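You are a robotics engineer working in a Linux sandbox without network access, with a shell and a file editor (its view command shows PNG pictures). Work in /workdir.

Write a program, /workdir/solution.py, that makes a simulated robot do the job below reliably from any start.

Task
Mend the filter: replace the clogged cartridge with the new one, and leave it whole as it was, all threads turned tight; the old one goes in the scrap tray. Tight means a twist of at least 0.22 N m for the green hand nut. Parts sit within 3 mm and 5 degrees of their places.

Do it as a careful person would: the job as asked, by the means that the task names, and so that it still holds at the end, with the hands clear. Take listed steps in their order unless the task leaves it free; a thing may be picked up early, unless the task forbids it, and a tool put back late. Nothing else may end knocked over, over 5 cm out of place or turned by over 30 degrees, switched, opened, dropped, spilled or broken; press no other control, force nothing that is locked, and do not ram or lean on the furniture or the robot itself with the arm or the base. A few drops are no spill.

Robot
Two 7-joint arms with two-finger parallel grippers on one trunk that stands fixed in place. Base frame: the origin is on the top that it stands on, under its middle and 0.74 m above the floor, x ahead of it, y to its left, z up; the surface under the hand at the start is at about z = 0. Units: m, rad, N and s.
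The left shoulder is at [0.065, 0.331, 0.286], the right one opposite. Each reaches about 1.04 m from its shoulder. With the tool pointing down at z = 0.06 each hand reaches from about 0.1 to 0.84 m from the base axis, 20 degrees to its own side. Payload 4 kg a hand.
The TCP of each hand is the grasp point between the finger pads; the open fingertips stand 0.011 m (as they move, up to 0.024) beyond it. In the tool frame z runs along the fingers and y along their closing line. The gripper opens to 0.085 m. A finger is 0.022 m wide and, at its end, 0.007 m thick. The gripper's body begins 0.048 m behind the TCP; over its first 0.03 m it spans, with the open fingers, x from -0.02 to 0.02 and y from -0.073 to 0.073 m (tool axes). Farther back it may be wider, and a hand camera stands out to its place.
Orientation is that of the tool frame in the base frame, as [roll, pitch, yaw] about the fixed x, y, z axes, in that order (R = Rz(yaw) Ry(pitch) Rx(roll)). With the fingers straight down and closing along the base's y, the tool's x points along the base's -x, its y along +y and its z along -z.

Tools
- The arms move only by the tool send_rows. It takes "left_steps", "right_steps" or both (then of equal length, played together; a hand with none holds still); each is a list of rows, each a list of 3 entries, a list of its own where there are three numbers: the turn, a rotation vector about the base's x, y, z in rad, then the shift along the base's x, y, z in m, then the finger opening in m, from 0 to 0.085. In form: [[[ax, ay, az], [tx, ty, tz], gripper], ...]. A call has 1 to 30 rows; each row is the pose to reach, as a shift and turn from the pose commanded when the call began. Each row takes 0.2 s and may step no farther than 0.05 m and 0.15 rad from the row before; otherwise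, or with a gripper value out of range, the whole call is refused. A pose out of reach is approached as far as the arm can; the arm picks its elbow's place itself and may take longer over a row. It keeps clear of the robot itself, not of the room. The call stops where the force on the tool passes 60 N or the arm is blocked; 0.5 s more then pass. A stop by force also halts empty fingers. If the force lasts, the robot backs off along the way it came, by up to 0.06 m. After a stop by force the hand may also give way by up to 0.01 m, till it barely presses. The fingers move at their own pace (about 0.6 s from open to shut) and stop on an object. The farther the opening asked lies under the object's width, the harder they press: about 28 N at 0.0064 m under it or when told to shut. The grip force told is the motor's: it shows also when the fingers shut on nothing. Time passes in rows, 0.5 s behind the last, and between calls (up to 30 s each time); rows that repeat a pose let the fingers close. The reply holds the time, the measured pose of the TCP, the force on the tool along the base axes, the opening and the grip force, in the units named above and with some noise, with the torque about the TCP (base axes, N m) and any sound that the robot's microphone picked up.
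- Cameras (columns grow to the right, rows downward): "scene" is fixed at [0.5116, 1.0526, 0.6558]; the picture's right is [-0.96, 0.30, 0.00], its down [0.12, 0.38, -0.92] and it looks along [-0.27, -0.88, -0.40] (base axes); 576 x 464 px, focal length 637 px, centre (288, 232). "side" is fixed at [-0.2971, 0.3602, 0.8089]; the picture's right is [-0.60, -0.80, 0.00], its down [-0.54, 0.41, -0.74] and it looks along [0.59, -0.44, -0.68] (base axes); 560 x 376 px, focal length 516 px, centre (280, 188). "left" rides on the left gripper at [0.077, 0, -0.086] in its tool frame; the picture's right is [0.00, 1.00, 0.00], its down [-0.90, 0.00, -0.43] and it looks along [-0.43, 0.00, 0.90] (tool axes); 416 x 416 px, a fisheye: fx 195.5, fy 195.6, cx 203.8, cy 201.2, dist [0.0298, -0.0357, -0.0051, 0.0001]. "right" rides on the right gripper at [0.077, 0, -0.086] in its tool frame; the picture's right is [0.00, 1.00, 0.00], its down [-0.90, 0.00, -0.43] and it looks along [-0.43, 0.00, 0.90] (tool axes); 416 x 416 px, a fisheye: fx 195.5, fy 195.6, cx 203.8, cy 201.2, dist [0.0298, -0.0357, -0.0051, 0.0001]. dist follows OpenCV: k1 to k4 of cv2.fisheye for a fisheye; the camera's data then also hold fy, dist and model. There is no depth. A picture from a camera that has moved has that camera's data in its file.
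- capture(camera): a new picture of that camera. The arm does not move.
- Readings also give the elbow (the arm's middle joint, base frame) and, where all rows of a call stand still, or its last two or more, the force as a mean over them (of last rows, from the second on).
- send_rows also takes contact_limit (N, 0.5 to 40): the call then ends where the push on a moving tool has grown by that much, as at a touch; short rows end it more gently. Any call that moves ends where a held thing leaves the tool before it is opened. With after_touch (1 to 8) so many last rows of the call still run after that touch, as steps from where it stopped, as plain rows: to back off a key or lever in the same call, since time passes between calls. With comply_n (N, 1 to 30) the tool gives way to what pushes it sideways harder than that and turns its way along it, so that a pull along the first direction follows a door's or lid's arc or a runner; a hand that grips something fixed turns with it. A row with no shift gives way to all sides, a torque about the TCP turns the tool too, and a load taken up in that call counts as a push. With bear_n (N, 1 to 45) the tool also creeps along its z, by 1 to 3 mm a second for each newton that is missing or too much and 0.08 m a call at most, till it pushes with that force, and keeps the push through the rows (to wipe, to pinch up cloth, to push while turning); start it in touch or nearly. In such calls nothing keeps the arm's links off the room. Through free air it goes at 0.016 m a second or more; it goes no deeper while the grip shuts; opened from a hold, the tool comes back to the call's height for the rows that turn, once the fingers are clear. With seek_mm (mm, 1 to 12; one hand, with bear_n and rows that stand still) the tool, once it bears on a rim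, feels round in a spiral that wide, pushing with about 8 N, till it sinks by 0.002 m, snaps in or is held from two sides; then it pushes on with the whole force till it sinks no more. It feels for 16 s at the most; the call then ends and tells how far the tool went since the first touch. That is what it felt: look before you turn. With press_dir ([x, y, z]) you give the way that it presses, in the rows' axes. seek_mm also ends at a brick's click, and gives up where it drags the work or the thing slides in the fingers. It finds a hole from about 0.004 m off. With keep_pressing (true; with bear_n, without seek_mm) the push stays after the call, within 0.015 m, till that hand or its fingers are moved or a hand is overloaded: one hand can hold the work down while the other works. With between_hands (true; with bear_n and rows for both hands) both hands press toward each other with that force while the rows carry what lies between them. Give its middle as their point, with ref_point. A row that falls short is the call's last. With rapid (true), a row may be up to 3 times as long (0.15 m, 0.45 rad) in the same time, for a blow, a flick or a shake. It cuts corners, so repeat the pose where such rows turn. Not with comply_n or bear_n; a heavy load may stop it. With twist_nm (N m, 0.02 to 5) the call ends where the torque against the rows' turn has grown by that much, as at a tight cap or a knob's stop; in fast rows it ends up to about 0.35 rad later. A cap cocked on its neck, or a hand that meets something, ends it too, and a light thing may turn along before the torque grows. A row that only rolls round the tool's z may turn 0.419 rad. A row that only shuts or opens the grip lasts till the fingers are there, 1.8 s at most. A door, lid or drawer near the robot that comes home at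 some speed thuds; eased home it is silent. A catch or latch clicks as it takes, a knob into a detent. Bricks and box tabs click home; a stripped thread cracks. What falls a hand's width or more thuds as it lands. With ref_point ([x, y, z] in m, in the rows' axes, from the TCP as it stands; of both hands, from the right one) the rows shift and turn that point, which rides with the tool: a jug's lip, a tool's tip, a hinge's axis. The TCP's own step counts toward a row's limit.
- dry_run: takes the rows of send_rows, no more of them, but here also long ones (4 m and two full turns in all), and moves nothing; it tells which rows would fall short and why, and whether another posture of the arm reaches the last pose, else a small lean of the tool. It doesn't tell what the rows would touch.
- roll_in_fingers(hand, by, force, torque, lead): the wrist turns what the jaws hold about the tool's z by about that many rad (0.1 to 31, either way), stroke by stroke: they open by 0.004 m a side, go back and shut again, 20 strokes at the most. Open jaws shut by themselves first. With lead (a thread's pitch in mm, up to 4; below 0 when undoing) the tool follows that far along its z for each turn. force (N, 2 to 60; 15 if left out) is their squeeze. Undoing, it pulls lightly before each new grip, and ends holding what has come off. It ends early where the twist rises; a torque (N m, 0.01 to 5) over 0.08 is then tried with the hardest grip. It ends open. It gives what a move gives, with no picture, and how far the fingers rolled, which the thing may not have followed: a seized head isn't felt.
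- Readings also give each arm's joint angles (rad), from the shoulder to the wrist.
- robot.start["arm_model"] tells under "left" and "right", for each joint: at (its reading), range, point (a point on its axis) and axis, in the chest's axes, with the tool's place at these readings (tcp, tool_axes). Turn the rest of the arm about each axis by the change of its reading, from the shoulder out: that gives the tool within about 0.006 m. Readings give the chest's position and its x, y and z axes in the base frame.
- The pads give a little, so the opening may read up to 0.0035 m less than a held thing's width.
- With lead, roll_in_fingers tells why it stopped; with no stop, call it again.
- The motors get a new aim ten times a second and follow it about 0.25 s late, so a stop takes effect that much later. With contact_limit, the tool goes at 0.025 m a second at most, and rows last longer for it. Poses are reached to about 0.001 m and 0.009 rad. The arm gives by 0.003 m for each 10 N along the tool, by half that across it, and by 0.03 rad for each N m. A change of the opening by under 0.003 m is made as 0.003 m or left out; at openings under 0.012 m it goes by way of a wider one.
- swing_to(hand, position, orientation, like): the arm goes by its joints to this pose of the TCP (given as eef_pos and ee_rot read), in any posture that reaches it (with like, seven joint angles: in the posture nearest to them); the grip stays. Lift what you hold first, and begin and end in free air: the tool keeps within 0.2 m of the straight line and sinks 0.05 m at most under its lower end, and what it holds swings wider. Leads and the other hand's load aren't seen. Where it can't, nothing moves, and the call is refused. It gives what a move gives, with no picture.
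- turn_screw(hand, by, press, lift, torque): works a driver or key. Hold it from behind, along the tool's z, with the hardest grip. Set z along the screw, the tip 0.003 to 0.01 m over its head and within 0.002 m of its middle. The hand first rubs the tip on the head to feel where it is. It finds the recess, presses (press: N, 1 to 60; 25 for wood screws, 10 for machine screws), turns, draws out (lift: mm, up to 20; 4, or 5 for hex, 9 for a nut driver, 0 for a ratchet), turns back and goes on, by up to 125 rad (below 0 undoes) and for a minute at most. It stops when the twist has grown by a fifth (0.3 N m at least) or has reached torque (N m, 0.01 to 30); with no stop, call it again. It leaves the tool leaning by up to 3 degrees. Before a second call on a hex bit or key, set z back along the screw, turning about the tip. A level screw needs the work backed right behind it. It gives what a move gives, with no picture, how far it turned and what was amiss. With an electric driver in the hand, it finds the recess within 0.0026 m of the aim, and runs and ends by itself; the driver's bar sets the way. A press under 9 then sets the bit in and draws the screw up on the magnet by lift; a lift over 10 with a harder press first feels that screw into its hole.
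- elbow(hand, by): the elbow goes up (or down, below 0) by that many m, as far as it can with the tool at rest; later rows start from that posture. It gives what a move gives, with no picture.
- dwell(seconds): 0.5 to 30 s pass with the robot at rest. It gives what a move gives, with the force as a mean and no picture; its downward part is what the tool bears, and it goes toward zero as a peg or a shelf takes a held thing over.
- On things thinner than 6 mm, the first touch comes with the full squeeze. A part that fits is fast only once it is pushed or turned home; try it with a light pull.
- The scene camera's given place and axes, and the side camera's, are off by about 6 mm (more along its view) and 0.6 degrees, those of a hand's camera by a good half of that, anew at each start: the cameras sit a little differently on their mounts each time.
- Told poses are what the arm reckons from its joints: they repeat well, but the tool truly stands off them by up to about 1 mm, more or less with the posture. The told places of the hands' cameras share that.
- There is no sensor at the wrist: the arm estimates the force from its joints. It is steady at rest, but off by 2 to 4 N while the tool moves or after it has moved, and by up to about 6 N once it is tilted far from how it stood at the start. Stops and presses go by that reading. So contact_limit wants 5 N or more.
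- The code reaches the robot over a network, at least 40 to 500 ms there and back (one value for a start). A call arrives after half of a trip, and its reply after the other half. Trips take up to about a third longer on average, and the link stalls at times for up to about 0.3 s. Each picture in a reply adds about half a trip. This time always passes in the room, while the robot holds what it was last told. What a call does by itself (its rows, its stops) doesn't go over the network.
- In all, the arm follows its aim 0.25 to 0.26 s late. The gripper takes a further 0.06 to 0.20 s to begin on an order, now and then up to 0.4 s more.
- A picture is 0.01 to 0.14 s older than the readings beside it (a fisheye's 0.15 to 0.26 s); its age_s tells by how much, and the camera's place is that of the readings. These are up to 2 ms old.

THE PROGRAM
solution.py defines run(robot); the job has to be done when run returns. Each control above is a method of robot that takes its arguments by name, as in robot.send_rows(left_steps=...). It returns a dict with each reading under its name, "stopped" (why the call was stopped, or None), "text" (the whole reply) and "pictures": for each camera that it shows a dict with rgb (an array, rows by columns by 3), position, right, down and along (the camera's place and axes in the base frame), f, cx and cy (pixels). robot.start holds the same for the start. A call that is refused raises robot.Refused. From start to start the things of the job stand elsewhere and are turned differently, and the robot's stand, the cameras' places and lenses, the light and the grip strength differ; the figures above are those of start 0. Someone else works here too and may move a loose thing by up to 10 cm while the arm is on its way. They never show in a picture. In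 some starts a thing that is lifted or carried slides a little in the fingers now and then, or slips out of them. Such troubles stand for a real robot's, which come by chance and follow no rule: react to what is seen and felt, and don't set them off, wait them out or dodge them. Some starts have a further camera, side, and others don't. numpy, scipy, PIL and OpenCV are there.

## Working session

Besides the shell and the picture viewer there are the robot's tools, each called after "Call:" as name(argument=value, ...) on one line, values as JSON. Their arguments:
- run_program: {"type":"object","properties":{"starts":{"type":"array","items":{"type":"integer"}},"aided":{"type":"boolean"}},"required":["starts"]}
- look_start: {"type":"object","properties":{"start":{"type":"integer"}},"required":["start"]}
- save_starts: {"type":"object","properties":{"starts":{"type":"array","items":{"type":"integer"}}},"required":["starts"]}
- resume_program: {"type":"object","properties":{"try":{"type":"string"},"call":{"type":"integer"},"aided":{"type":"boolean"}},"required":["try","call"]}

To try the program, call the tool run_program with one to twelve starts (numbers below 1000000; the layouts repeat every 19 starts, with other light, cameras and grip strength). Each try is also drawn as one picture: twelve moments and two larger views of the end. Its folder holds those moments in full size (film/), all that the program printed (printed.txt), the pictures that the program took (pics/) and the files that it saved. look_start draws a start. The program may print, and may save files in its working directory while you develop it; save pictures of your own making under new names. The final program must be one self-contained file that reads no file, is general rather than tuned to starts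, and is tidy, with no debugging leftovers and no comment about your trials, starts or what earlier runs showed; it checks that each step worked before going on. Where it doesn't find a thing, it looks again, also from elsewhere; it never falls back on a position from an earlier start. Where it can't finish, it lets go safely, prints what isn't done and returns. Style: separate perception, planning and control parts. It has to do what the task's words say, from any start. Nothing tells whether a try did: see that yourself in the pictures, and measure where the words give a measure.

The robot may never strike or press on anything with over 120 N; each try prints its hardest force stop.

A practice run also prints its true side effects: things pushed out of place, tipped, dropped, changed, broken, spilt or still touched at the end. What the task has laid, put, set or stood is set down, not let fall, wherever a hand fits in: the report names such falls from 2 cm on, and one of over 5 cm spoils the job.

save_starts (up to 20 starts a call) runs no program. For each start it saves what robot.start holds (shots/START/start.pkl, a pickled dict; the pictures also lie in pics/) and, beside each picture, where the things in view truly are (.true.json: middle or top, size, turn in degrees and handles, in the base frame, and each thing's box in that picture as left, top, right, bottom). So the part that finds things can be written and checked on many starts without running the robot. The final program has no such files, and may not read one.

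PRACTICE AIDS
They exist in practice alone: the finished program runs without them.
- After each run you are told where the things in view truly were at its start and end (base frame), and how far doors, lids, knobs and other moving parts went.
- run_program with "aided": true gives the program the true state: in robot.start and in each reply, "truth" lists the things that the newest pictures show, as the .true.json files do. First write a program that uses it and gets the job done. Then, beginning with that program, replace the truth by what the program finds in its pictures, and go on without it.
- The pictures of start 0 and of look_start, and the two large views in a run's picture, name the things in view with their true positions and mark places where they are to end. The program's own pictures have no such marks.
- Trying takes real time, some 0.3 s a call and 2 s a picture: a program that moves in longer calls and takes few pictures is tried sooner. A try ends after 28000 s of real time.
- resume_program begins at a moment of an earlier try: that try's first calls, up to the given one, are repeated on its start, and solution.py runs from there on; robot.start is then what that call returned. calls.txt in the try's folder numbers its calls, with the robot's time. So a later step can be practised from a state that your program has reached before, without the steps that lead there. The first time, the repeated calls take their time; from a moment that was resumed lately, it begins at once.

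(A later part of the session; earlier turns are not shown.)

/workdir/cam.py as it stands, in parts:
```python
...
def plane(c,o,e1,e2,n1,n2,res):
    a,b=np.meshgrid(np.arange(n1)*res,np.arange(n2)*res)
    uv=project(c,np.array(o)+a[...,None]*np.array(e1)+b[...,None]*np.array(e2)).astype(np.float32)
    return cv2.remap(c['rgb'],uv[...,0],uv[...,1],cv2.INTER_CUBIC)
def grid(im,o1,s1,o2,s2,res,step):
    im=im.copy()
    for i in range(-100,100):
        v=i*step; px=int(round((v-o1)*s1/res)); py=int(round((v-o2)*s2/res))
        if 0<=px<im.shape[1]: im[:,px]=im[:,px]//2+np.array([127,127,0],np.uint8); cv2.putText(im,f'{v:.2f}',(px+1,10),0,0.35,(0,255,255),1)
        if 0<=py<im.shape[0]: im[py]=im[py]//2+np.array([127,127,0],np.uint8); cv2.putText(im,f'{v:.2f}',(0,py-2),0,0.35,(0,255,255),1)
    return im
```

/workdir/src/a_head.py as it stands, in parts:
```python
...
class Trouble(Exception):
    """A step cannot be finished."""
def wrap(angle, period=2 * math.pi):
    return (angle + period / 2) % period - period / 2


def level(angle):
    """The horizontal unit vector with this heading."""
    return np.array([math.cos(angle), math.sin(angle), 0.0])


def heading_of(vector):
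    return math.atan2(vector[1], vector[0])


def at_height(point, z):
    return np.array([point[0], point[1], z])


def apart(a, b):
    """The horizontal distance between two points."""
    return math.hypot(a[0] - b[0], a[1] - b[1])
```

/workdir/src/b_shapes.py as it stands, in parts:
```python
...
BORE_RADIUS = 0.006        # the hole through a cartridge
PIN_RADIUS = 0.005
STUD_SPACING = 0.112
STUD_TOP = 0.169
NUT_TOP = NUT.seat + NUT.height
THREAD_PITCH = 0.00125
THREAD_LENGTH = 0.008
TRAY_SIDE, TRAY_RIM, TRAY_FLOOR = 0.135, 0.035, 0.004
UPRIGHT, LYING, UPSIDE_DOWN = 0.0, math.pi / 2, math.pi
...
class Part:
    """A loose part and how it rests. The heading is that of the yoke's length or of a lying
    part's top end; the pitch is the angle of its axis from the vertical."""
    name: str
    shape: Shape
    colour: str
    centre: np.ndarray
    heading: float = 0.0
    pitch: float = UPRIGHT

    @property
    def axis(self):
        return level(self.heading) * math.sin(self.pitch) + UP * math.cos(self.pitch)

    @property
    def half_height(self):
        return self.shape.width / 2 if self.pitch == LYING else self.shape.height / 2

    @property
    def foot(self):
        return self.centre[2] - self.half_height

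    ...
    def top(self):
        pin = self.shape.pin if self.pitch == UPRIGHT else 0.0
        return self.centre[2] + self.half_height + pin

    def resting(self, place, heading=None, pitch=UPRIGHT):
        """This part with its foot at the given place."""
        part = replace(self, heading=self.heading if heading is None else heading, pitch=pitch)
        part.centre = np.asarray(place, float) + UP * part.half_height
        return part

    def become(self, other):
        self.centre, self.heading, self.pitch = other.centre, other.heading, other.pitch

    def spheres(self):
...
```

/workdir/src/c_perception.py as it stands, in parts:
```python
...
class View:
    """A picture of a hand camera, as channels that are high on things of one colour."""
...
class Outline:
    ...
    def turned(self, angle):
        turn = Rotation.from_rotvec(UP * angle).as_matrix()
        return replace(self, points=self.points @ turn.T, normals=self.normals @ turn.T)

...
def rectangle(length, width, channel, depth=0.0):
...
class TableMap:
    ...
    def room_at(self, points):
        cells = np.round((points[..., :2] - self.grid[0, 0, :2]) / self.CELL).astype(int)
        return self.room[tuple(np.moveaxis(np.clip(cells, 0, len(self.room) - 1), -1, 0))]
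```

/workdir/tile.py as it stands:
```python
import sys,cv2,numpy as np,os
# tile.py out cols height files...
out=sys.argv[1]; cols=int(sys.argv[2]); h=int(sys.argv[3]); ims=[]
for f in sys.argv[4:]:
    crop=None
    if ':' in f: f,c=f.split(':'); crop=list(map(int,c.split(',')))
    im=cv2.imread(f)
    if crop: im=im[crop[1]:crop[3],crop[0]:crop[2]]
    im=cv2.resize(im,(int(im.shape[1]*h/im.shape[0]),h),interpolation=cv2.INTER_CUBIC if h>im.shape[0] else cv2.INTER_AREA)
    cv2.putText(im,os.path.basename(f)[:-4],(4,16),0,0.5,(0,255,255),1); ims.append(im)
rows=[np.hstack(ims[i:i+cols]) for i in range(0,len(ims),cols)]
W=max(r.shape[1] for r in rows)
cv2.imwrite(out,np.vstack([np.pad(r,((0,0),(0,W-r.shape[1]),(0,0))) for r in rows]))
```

View /workdir/v/a.png

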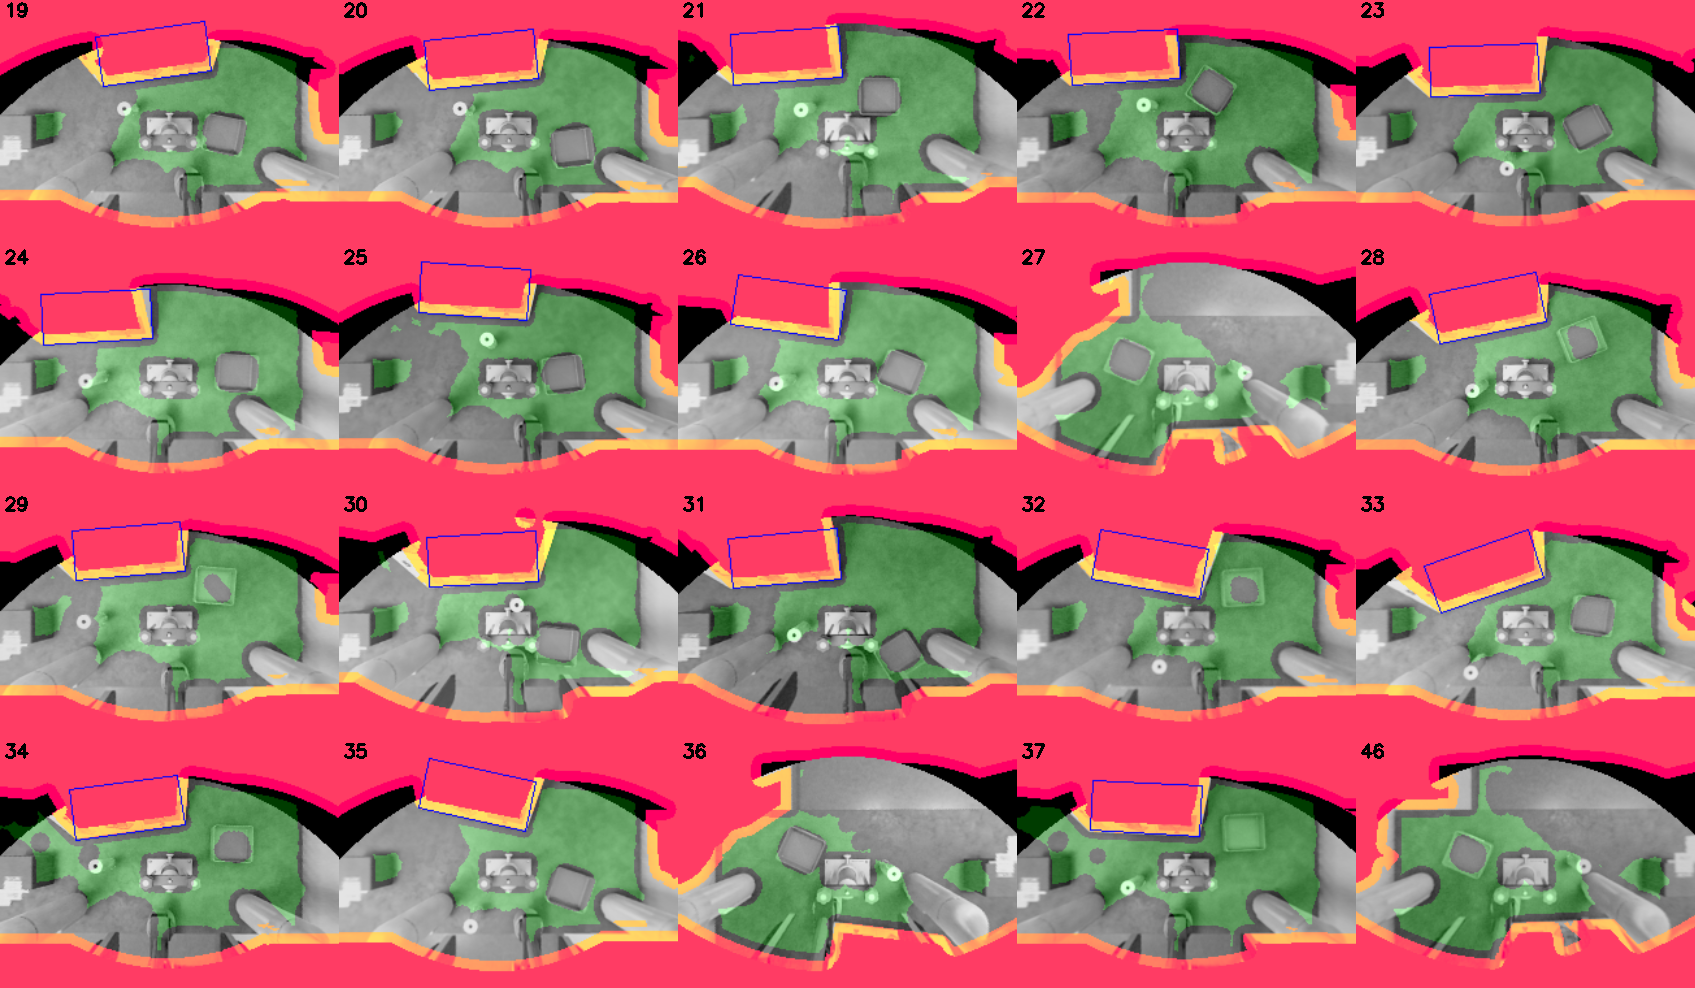

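```bash
cd /workdir && cat > src/d_planning.py <<'EOF'
# ---------------------------------------------------------------------------------------------
# Planning
# ---------------------------------------------------------------------------------------------

SIDES = {"left": 1, "right": -1}
WIDEST = 0.085             # finger opening
CAMERA_OFFSET = 0.077      # of a hand's camera from the tool's axis
WRIST_BEHIND = 0.31        # of the wrist from the TCP
ROLL_RANGE = 2.35          # of the yaw, to either side of the neutral one
CARRY_HEIGHT = 0.2         # of the lowest point of hand and load on their way
AMPLE = 0.03               # clearance beyond which more is no better


def shoulder(side):
    return np.array([0.06, 0.33 * SIDES[side], 0.286])


def neutral_yaw(side, point):
    """The yaw at which the last joint is in the middle of its range."""
    return heading_of(point - shoulder(side)) + math.pi


@dataclass(frozen=True)
class Pose:
    """A pose of the TCP. The fingers close at right angles to the yaw, the back of the hand
    leans toward the yaw, and the camera stands on the other side. The yaw is not wrapped."""
    position: np.ndarray
    yaw: float
    lean: float = 0.0

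    @classmethod
    def of(cls, side, position, yaw, lean=0.0):
        neutral = neutral_yaw(side, position)
        return cls(position, neutral + wrap(yaw - neutral), lean)

    @property
    def axes(self):
        (cos, sin, _), (ahead, up, _) = level(self.yaw), level(self.lean)
        return np.array([[-cos * ahead, -sin, -cos * up], [-sin * ahead, cos, -sin * up], [up, 0.0, -ahead]])

    def shifted(self, offset):
        return replace(self, position=self.position + offset)

    def at(self, z):
        return replace(self, position=at_height(self.position, z))

    def place(self, spheres):
        """Spheres that are given in the tool's axes, in the base frame."""
        return np.c_[self.position + spheres[:, :3] @ self.axes.T, spheres[:, 3]]


def path(poses, step, turn):
    """Poses from the first (left out) through the others, at most a step and a turn apart."""
    filled = []
    for a, b in zip(poses, poses[1:]):
        count = math.ceil(max(np.linalg.norm(b.position - a.position) / step,
                              math.hypot(b.yaw - a.yaw, b.lean - a.lean) / turn, 1))
        filled += [Pose(a.position + t * (b.position - a.position), a.yaw + t * (b.yaw - a.yaw),
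                        a.lean + t * (b.lean - a.lean)) for t in np.arange(1, count + 1) / count]
    return filled


def within_reach(side, pose):
    span = np.linalg.norm(pose.position - WRIST_BEHIND * pose.axes[:, 2] - shoulder(side))
    return 0.255 < span < 0.69 and abs(pose.yaw - neutral_yaw(side, pose.position)) < ROLL_RANGE


def finger_reach(opening):
    """How far the fingertips stand beyond the TCP."""
    return 0.024 - 0.013 * (opening / WIDEST) ** 2.5


def hand_spheres(opening):
    """Rows of x, y, z and radius, in the tool's axes, that roughly fill the hand."""
    spheres = [(0, 0, -0.068, 0.02), (0, 0, -0.11, 0.042), (0, 0, -0.15, 0.042), (-0.03, 0, -0.095, 0.03),
               (0.055, 0, -0.1, 0.028), (0.08, 0, -0.1, 0.028)]
    spheres += [(0, 0, -behind, 0.048) for behind in (0.19, 0.23, 0.27, WRIST_BEHIND)]
    for sign in (1, -1):
        finger = sign * (opening / 2 + 0.004)
        spheres += [(x, finger, finger_reach(opening) - behind, 0.006)
                    for x in (-0.005, 0.005) for behind in (0.006, 0.018)]
        spheres += [(0, finger + sign * 0.008, -behind, 0.02) for behind in (0.035, 0.055, 0.075)]
        spheres += [(0, finger, -0.012, 0.013), (0.06, sign * 0.025, -0.145, 0.028)]
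    return np.array(spheres)


def lowest(spheres):
    return np.min(spheres[:, 2] - spheres[:, 3])


def opening_for(part):
    return part.shape.width + 0.02


def hover_over(part, grasp):
    """The pose from which a part is measured before it is taken."""
    return grasp.at(max(part.top + 0.045, grasp.position[2] + 0.06))


@dataclass
class Hold:
    """How a part sits in the hand, and how it is to be put down. A part that has toppled is put
    down a quarter turn nearer to upright."""
    part: Part
    offset: np.ndarray     # of its centre, in the tool's axes
    spheres: np.ndarray    # in the tool's axes
    twist: float           # its heading less the hand's yaw
    lean: float            # of the hand when it is put down
    pitch: float           # of the part when it is put down

    @classmethod
    def of(cls, part, grasp):
        spheres = part.spheres()
        spheres[:, :3] = (spheres[:, :3] - grasp.position) @ grasp.axes
        offset = (part.centre - grasp.position) @ grasp.axes
        if part.pitch == UPRIGHT:
            return cls(part, offset, spheres, math.pi * round((part.heading - grasp.yaw) / math.pi),
                       grasp.lean, UPRIGHT)
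        return cls(part, offset, spheres, 0.0 if grasp.lean > 0 else math.pi,
                   grasp.lean - math.copysign(math.pi / 2, grasp.lean), part.pitch - LYING)

    def putting(self, side, place, yaw):
        """The hand's pose that sets the part's foot on the place, and the part as it then rests."""
        rest = self.part.resting(place, yaw + self.twist, self.pitch)
        position = rest.centre - Pose(place, yaw, self.lean).axes @ self.offset
        return Pose.of(side, position, yaw, self.lean), rest


def grasp_of(side, part, yaw, lean):
    """The pose in which the fingers close on the part, with their tips clear of what it rests on."""
    shape = part.shape
    if part.pitch == UPRIGHT:
        point = at_height(part.centre, part.foot + shape.grip)
    else:
        point = part.centre + part.axis * max(0.0, shape.height / 2 - 0.026)
    grasp = Pose.of(side, point, yaw, lean)
    tips = point[2] - finger_reach(shape.width) * math.cos(lean) - 0.011 * abs(math.sin(lean))
    return grasp.shifted(-grasp.axes[:, 2] * max(0.0, part.foot + 0.002 - tips) / math.cos(lean))


@dataclass
class Option:
    cost: float
    side: str
    pose: Pose
    rest: Part = None      # the part as it rests once it is put down from this pose


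class Bench:
    """What stands where, and the poses and ways that keep clear of it. Obstacles are upright
    cylinders: rows of x, y, radius and top."""

    def __init__(self, studs, table, tray):
        self.studs, self.table, self.tray = studs, table, tray
        both = np.mean(list(studs.values()), axis=0)
        self.centre, self.heading = at_height(both.mean(0), 0.0), heading_of(both[1] - both[0])
        self.parts = []
        self.fixed = np.r_[self.robot_stand(), self.filter_base(), self.foreign_things()]

    @staticmethod
    def robot_stand():
        columns = [(*shoulder(side)[:2], 0.06, 0.45) for side in SIDES]
        plate = [(x, 0, 0.028, 0.105) for x in np.arange(-0.09, 0.07, 0.03)]
        mast = [(x, 0, 0.02, 0.2 - 5 * x) for x in np.arange(-0.1, 0.01, 0.02)]
        return np.array([(0, 0, 0.055, 0.07), *columns, *plate, *mast])

    def filter_base(self):
        rows = [(0, 0, 0.037, 0.05), (0, 0, BORE_RADIUS, 0.075)]
        for sign in (1, -1):
            rows += [(sign * STUD_SPACING / 2, 0, 0.006, STUD_TOP),
                     (0, sign * 0.045, 0.012, 0.04), (0, sign * 0.062, 0.012, 0.042)]
            rows += [(along, sign * 0.033, 0.018, PLATE_TOP) for along in np.linspace(-0.058, 0.058, 7)]
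        axes = np.array([level(self.heading), level(self.heading + math.pi / 2)])
        rows = np.array(rows)
        return np.c_[(self.centre + rows[:, :2] @ axes)[:, :2], rows[:, 2:]]

    def foreign_things(self):
        places, depths = self.table.grid[::4, ::4], self.table.foreign[::4, ::4]
        shell = (depths > 0) & (depths < 0.14)
        tops = np.where(depths > 0.04, 0.28, 2 * depths + 0.01)
        return np.c_[places[shell][:, :2], np.full(shell.sum(), 0.012), tops[shell]]

    def obstacles(self, without=None):
        rim = self.tray.centre + rectangle(TRAY_SIDE, TRAY_SIDE, "red").turned(self.tray.heading).points
        rows = [(*point[:2], 0.007, TRAY_RIM) for point in rim]
        for part in self.parts:
            if part is not without and not part.lost:
                rows += [(x, y, radius, part.foot + 2 * part.half_height) for x, y, _, radius in part.spheres()]
                rows.append((*part.centre[:2], PIN_RADIUS, part.top))
        return np.r_[self.fixed, rows]

    @staticmethod
    def clearance(spheres, obstacles):
        near = obstacles[np.all(abs(obstacles[:, :2] - spheres[:, :2].mean(0))
                                < np.ptp(spheres[:, :2], axis=0) + 0.15, axis=1)]
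        aside = np.linalg.norm(spheres[:, None, :2] - near[:, :2], axis=2) - near[:, 2]
        above = spheres[:, None, 2] - near[:, 3]
        gaps = np.hypot(np.maximum(aside, 0), np.maximum(above, 0)) - spheres[:, None, 3]
        return gaps.min(initial=1.0)

    def effort(self, side, pose, opening, obstacles):
        """How awkward a pose is; infinite where it is out of reach or touches something."""
        if not within_reach(side, pose):
            return math.inf
        hand = pose.place(hand_spheres(opening))
        gap = self.clearance(hand, obstacles)
        if gap < 0.001 or lowest(hand) < 0.0005:
            return math.inf
        return (0.05 * abs(pose.yaw - neutral_yaw(side, pose.position)) + max(0.0, 1 - gap / AMPLE)
                + 0.3 * max(0.0, 1 - self.clearance(hand[:6], obstacles) / (2 * AMPLE)))

    def seat(self, part, side):
        """The part as it is when fitted, as this arm's readings place it."""
        studs = self.studs[side]
        place = studs.mean(0) if part.stud is None else studs[part.stud]
        return part.resting(at_height(place, part.shape.seat), heading_of(studs[1] - studs[0]))

    def yaws(self, count=24):
        return self.heading + np.linspace(0, 2 * math.pi, count, endpoint=False)

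    def grasps(self, part, preferred):
        """The ways to take the part. A lean costs a second grasp later."""
        if part.pitch == UPRIGHT:
            yaws = [part.heading, part.heading + math.pi] if part.shape.length else self.yaws()
            tries = itertools.product(yaws, (0.0, 0.26, -0.26, 0.45, -0.45))
        else:
            headings = [part.heading] if part.pitch == LYING else self.yaws(12)
            tries = [(heading + math.pi * (sign < 0), sign * lean) for heading in headings
                     for sign in (1, -1) for lean in (0.8, 1.0, 0.6)]
        obstacles, options = self.obstacles(part), []
        for (yaw, lean), side in itertools.product(tries, SIDES):
            pose = grasp_of(side, part, yaw, lean)
            extra = 0.5 * (side != preferred) + (1 + 4 * abs(lean) if lean and part.pitch == UPRIGHT else 0)
            options.append(Option(self.effort(side, pose, opening_for(part), obstacles) + extra, side, pose))
        return options

    def puts(self, hold, side, place, yaws):
        """The ways to set the held part on a place."""
        obstacles, options = self.obstacles(hold.part), []
        for yaw in yaws:
            pose, rest = hold.putting(side, place, yaw)
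            options.append(Option(self.effort(side, pose, opening_for(hold.part), obstacles), side, pose, rest))
        return options

    def spots(self, hold, side, avoid):
        """The ways to put the held part aside: on bare table, near the filter, away from the other
        things, and where the same hand can take it again straight from above."""
        part, obstacles = hold.part, self.obstacles(hold.part)
        places = self.table.grid[::4, ::4].reshape(-1, 3)
        places = places[(self.table.room_at(places) > part.shape.radius + 0.012) & (places[:, 0] > 0.04)]
        others = [other for other in self.parts if other is not part and not other.lost]
        costs = []
        for place in places:
            crowding = sum(max(0.0, 1 - apart(place, other.centre) / (0.07 + max(part.shape.height, other.shape.height)))
                           for other in others)
            usable = (0.22 < apart(place, shoulder(side)) < 0.58 and not self.tray.holds(place, -0.03)
                      and all(apart(place, taken) > 0.05 for taken in avoid))
            costs.append(2 * apart(place, self.centre) + 1.5 * crowding if usable else math.inf)
        options = []
        for index in np.argsort(costs)[:min(90, np.isfinite(costs).sum())]:
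            for option in self.puts(hold, side, places[index], self.yaws(8)):
                spheres = option.rest.spheres()
                free = min(self.clearance(spheres, obstacles), np.min(self.table.room_at(spheres) - spheres[:, 3]))
                if free > 0.008:
                    option.cost += costs[index] + max(0.0, 1 - free / (1.5 * AMPLE))
                    options.append(option)
        return options

    def lookouts(self, side, point, height):
        """The ways to have the camera over a point, with the TCP at this height."""
        obstacles = self.obstacles()
        poses = [Pose.of(side, at_height(point + offset * level(yaw), height), yaw)
                 for yaw in self.yaws(12) for offset in (CAMERA_OFFSET, 0.0, 2 * CAMERA_OFFSET)]
        return [Option(self.effort(side, pose, WIDEST, obstacles)
                       + 6 * abs(apart(pose.position, point) - CAMERA_OFFSET), side, pose) for pose in poses]

    def route(self, start, goal, opening, hold=None):
        """Up, across and down to the goal: the lowest of a few such ways that has ample clearance."""
        body = hand_spheres(opening) if hold is None else np.r_[hand_spheres(opening), hold.spheres]
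        obstacles = self.obstacles(hold and hold.part)
        hang = max(pose.position[2] - lowest(pose.place(body)) for pose in path([start, start, goal], 1.0, 0.2))
        routes = []
        for rise, detour in itertools.product((0.0, 0.05, 0.1), (0.0, 0.08)):
            z = CARRY_HEIGHT + hang + rise
            first, last = (pose.at(max(z, pose.position[2])) for pose in (start, goal))
            middle = Pose((first.position + last.position) / 2 + detour * level(0.0),
                          (first.yaw + last.yaw) / 2, (first.lean + last.lean) / 2)
            across = [first, middle, last] if detour else [first, last]
            gap = min(self.clearance(pose.place(body), obstacles) for pose in path(across, 0.03, 0.3))
            routes.append((min(gap, 0.02), [*across, goal]))
            if gap >= 0.02:
                break
        return max(routes, key=lambda route: route[0])[1]
EOF
cat > src/e_control.py <<'EOF'
# ---------------------------------------------------------------------------------------------
# Control
# ---------------------------------------------------------------------------------------------

LINKS = np.array([0.4208, 0.3143, WRIST_BEHIND])
PARKED = (0.05, -0.1, 0.6, 1.65)                # the first, second, fourth and sixth joints
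READY = (0.45, 0.05, 1.25, math.pi - 1.3)
TOUCH = 6.0                # N that count as a touch
ROWS_PER_CALL = 20


class Arm:
    """One arm with its hand and camera."""

    def __init__(self, robot, side):
        self.robot, self.side = robot, side
        self.mount = np.zeros(6)
        self.opening = WIDEST
        self.hold = None
        self.read(robot.start)

    def read(self, reply):
        def reading(name):
            return np.array(reply[f"{self.side}_{name}"], float)

        self.position, self.elbow = reading("eef_pos"), reading("elbow")
        self.axes = Rotation.from_euler("xyz", reading("ee_rot")).as_matrix()
        self.gap, self.twist = float(reading("finger_gap")), reading("torque")[2]
        yaw = math.atan2(-self.axes[0, 1], self.axes[1, 1])
        rough = neutral_yaw(self.side, self.position) - SIDES[self.side] * reading("joint angles")[6]
        self.pose = Pose(self.position, rough + wrap(yaw - rough),
                         math.atan2(-self.axes[:, 2] @ level(yaw), -self.axes[2, 2]))
        self.stopped = reply.get("stopped")
        note_reply(self, reply)  # dbg

    def call(self, control, **arguments):
        try:
            return getattr(self.robot, control)(**arguments)
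        except self.robot.Refused as refusal:
            raise Trouble(f"the {self.side} arm refused a move: {refusal}") from refusal

    def send(self, rows, **limits):
        self.read(self.call("send_rows", **{f"{self.side}_steps": rows}, **limits))
        if self.hold and not self.holds(self.hold.part):
            part, self.hold = self.hold.part, None
            part.lose(self.position)
            raise Trouble(f"the {part.name} slipped out of the fingers")

    def holds(self, part):
        return -0.005 < self.gap - part.shape.width < 0.007

    def rows(self, poses, position, axes):
        return [[Rotation.from_matrix(pose.axes @ axes.T).as_rotvec().tolist(),
                 (pose.position - position).tolist(), self.opening] for pose in poses]

    def follow(self, way, step, settle, **limits):
        """Go through the poses; False where it was stopped or fell short."""
        poses = path([self.pose, *way], step, 0.13) + [way[-1]] * settle
        position, axes = self.position, self.axes
        for first in range(0, len(poses), ROWS_PER_CALL):
            some = poses[first:first + ROWS_PER_CALL]
            self.send(self.rows(some, position, axes), **limits)
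            position, axes = some[-1].position, some[-1].axes
            if self.stopped or np.linalg.norm(self.position - position) > 0.012:
                return False
        return True

    def move(self, *way, settle=0):
        """Go through free air."""
        if not self.follow(way, 0.035, settle):
            raise Trouble(f"the {self.side} arm did not get where it was sent ({self.stopped})")

    def feel(self, goal, step=0.003, limit=TOUCH):
        """Go slowly toward the goal; True if it touched something on the way."""
        return not self.follow([goal], step, 0, contact_limit=limit)

    def reaches(self, way):
        rows = self.rows(path([self.pose, *way], 0.3, 1.0), self.position, self.axes)
        text = self.call("dry_run", **{f"{self.side}_steps": rows})["text"]
        if "every row is in reach" not in text: log("    dry", text[:200])  # dbg
        return "every row is in reach" in text

    def fingers(self, opening, rows=3):
        self.opening = opening
        self.send([[[0, 0, 0], [0, 0, 0], opening]] * rows)

    def roll(self, angle, rate=0.41, rest=0, **limits):
        """Turn about the vertical, by at most the rate in each row."""
        count = max(1, math.ceil(abs(angle) / rate))
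        turns = [angle * min(1.0, (row + 1) / count) for row in range(count + rest)]
        self.send([[[0, 0, turn], [0, 0, 0], self.opening] for turn in turns], **limits)

    def look(self):
        return View(self.call("capture", camera=self.side)["pictures"][self.side], self.mount)

    def swing(self, posture):
        """Rise, and go to a posture in which the whole arm stands in one upright plane."""
        if self.position[2] < 0.33:
            self.move(self.pose.at(0.33))
        inward, *bends = posture
        heading, slopes = -SIDES[self.side] * inward, np.cumsum(bends)
        position = shoulder(self.side) + level(heading) * (LINKS @ np.sin(slopes)) + UP * (LINKS @ np.cos(slopes))
        axes = Pose(position, heading + math.pi, math.pi - slopes[-1]).axes
        self.read(self.call("swing_to", hand=self.side, position=position.tolist(),
                            orientation=Rotation.from_matrix(axes).as_euler("xyz").tolist(),
                            like=[inward, bends[0], 0, bends[1], 0, bends[2], 0]))
        if np.linalg.norm(self.position - position) > 0.03:
            raise Trouble(f"the {self.side} arm could not swing round ({self.stopped})")

    def mind_elbow(self):
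        """Bring the elbow back over the arm if it has wandered sideways."""
        wrist = self.position - WRIST_BEHIND * self.axes[:, 2]
        sideways = level(heading_of(wrist - shoulder(self.side)) + math.pi / 2)
        if abs((self.elbow - shoulder(self.side)) @ sideways) > 0.1:
            log("    elbow", self.elbow)  # dbg
            self.read(self.call("elbow", hand=self.side, by=0.2))
EOF
python - <<'EOF'
p='/workdir/src/b_shapes.py'
s=open(p).read()
s=s.replace("STUD_TOP = 0.169\n","STUD_TOP = 0.169\nPLATE_TOP = 0.008          # the filter's base plate\n")
s=s.replace("""    pitch: float = UPRIGHT

    @property
    def axis""","""    pitch: float = UPRIGHT
    stud: int = None       # the one that a nut belongs on
    lost: bool = False     # then its centre only tells where to begin looking

    @property
    def axis""")
s=s.replace("""        self.centre, self.heading, self.pitch = other.centre, other.heading, other.pitch
""","""        self.centre, self.heading, self.pitch, self.lost = other.centre, other.heading, other.pitch, False

    def lose(self, near):
        self.centre, self.lost = at_height(near, self.centre[2]), True
""")
open(p,'w').write(s)
EOF
python tile.py v/a.png 3 520 runs/006_start0/pics/{146_scene,185_scene,198_scene}.png:200,180,380,400 2>/dev/null || python tile.py v/a.png 3 520 runs/006_start0/pics/146_scene.png:200,180,380,400 runs/006_start0/pics/185_scene.png:200,180,380,400 runs/006_start0/pics/198_scene.png:200,180,380,400
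```

```text
(no output)
```

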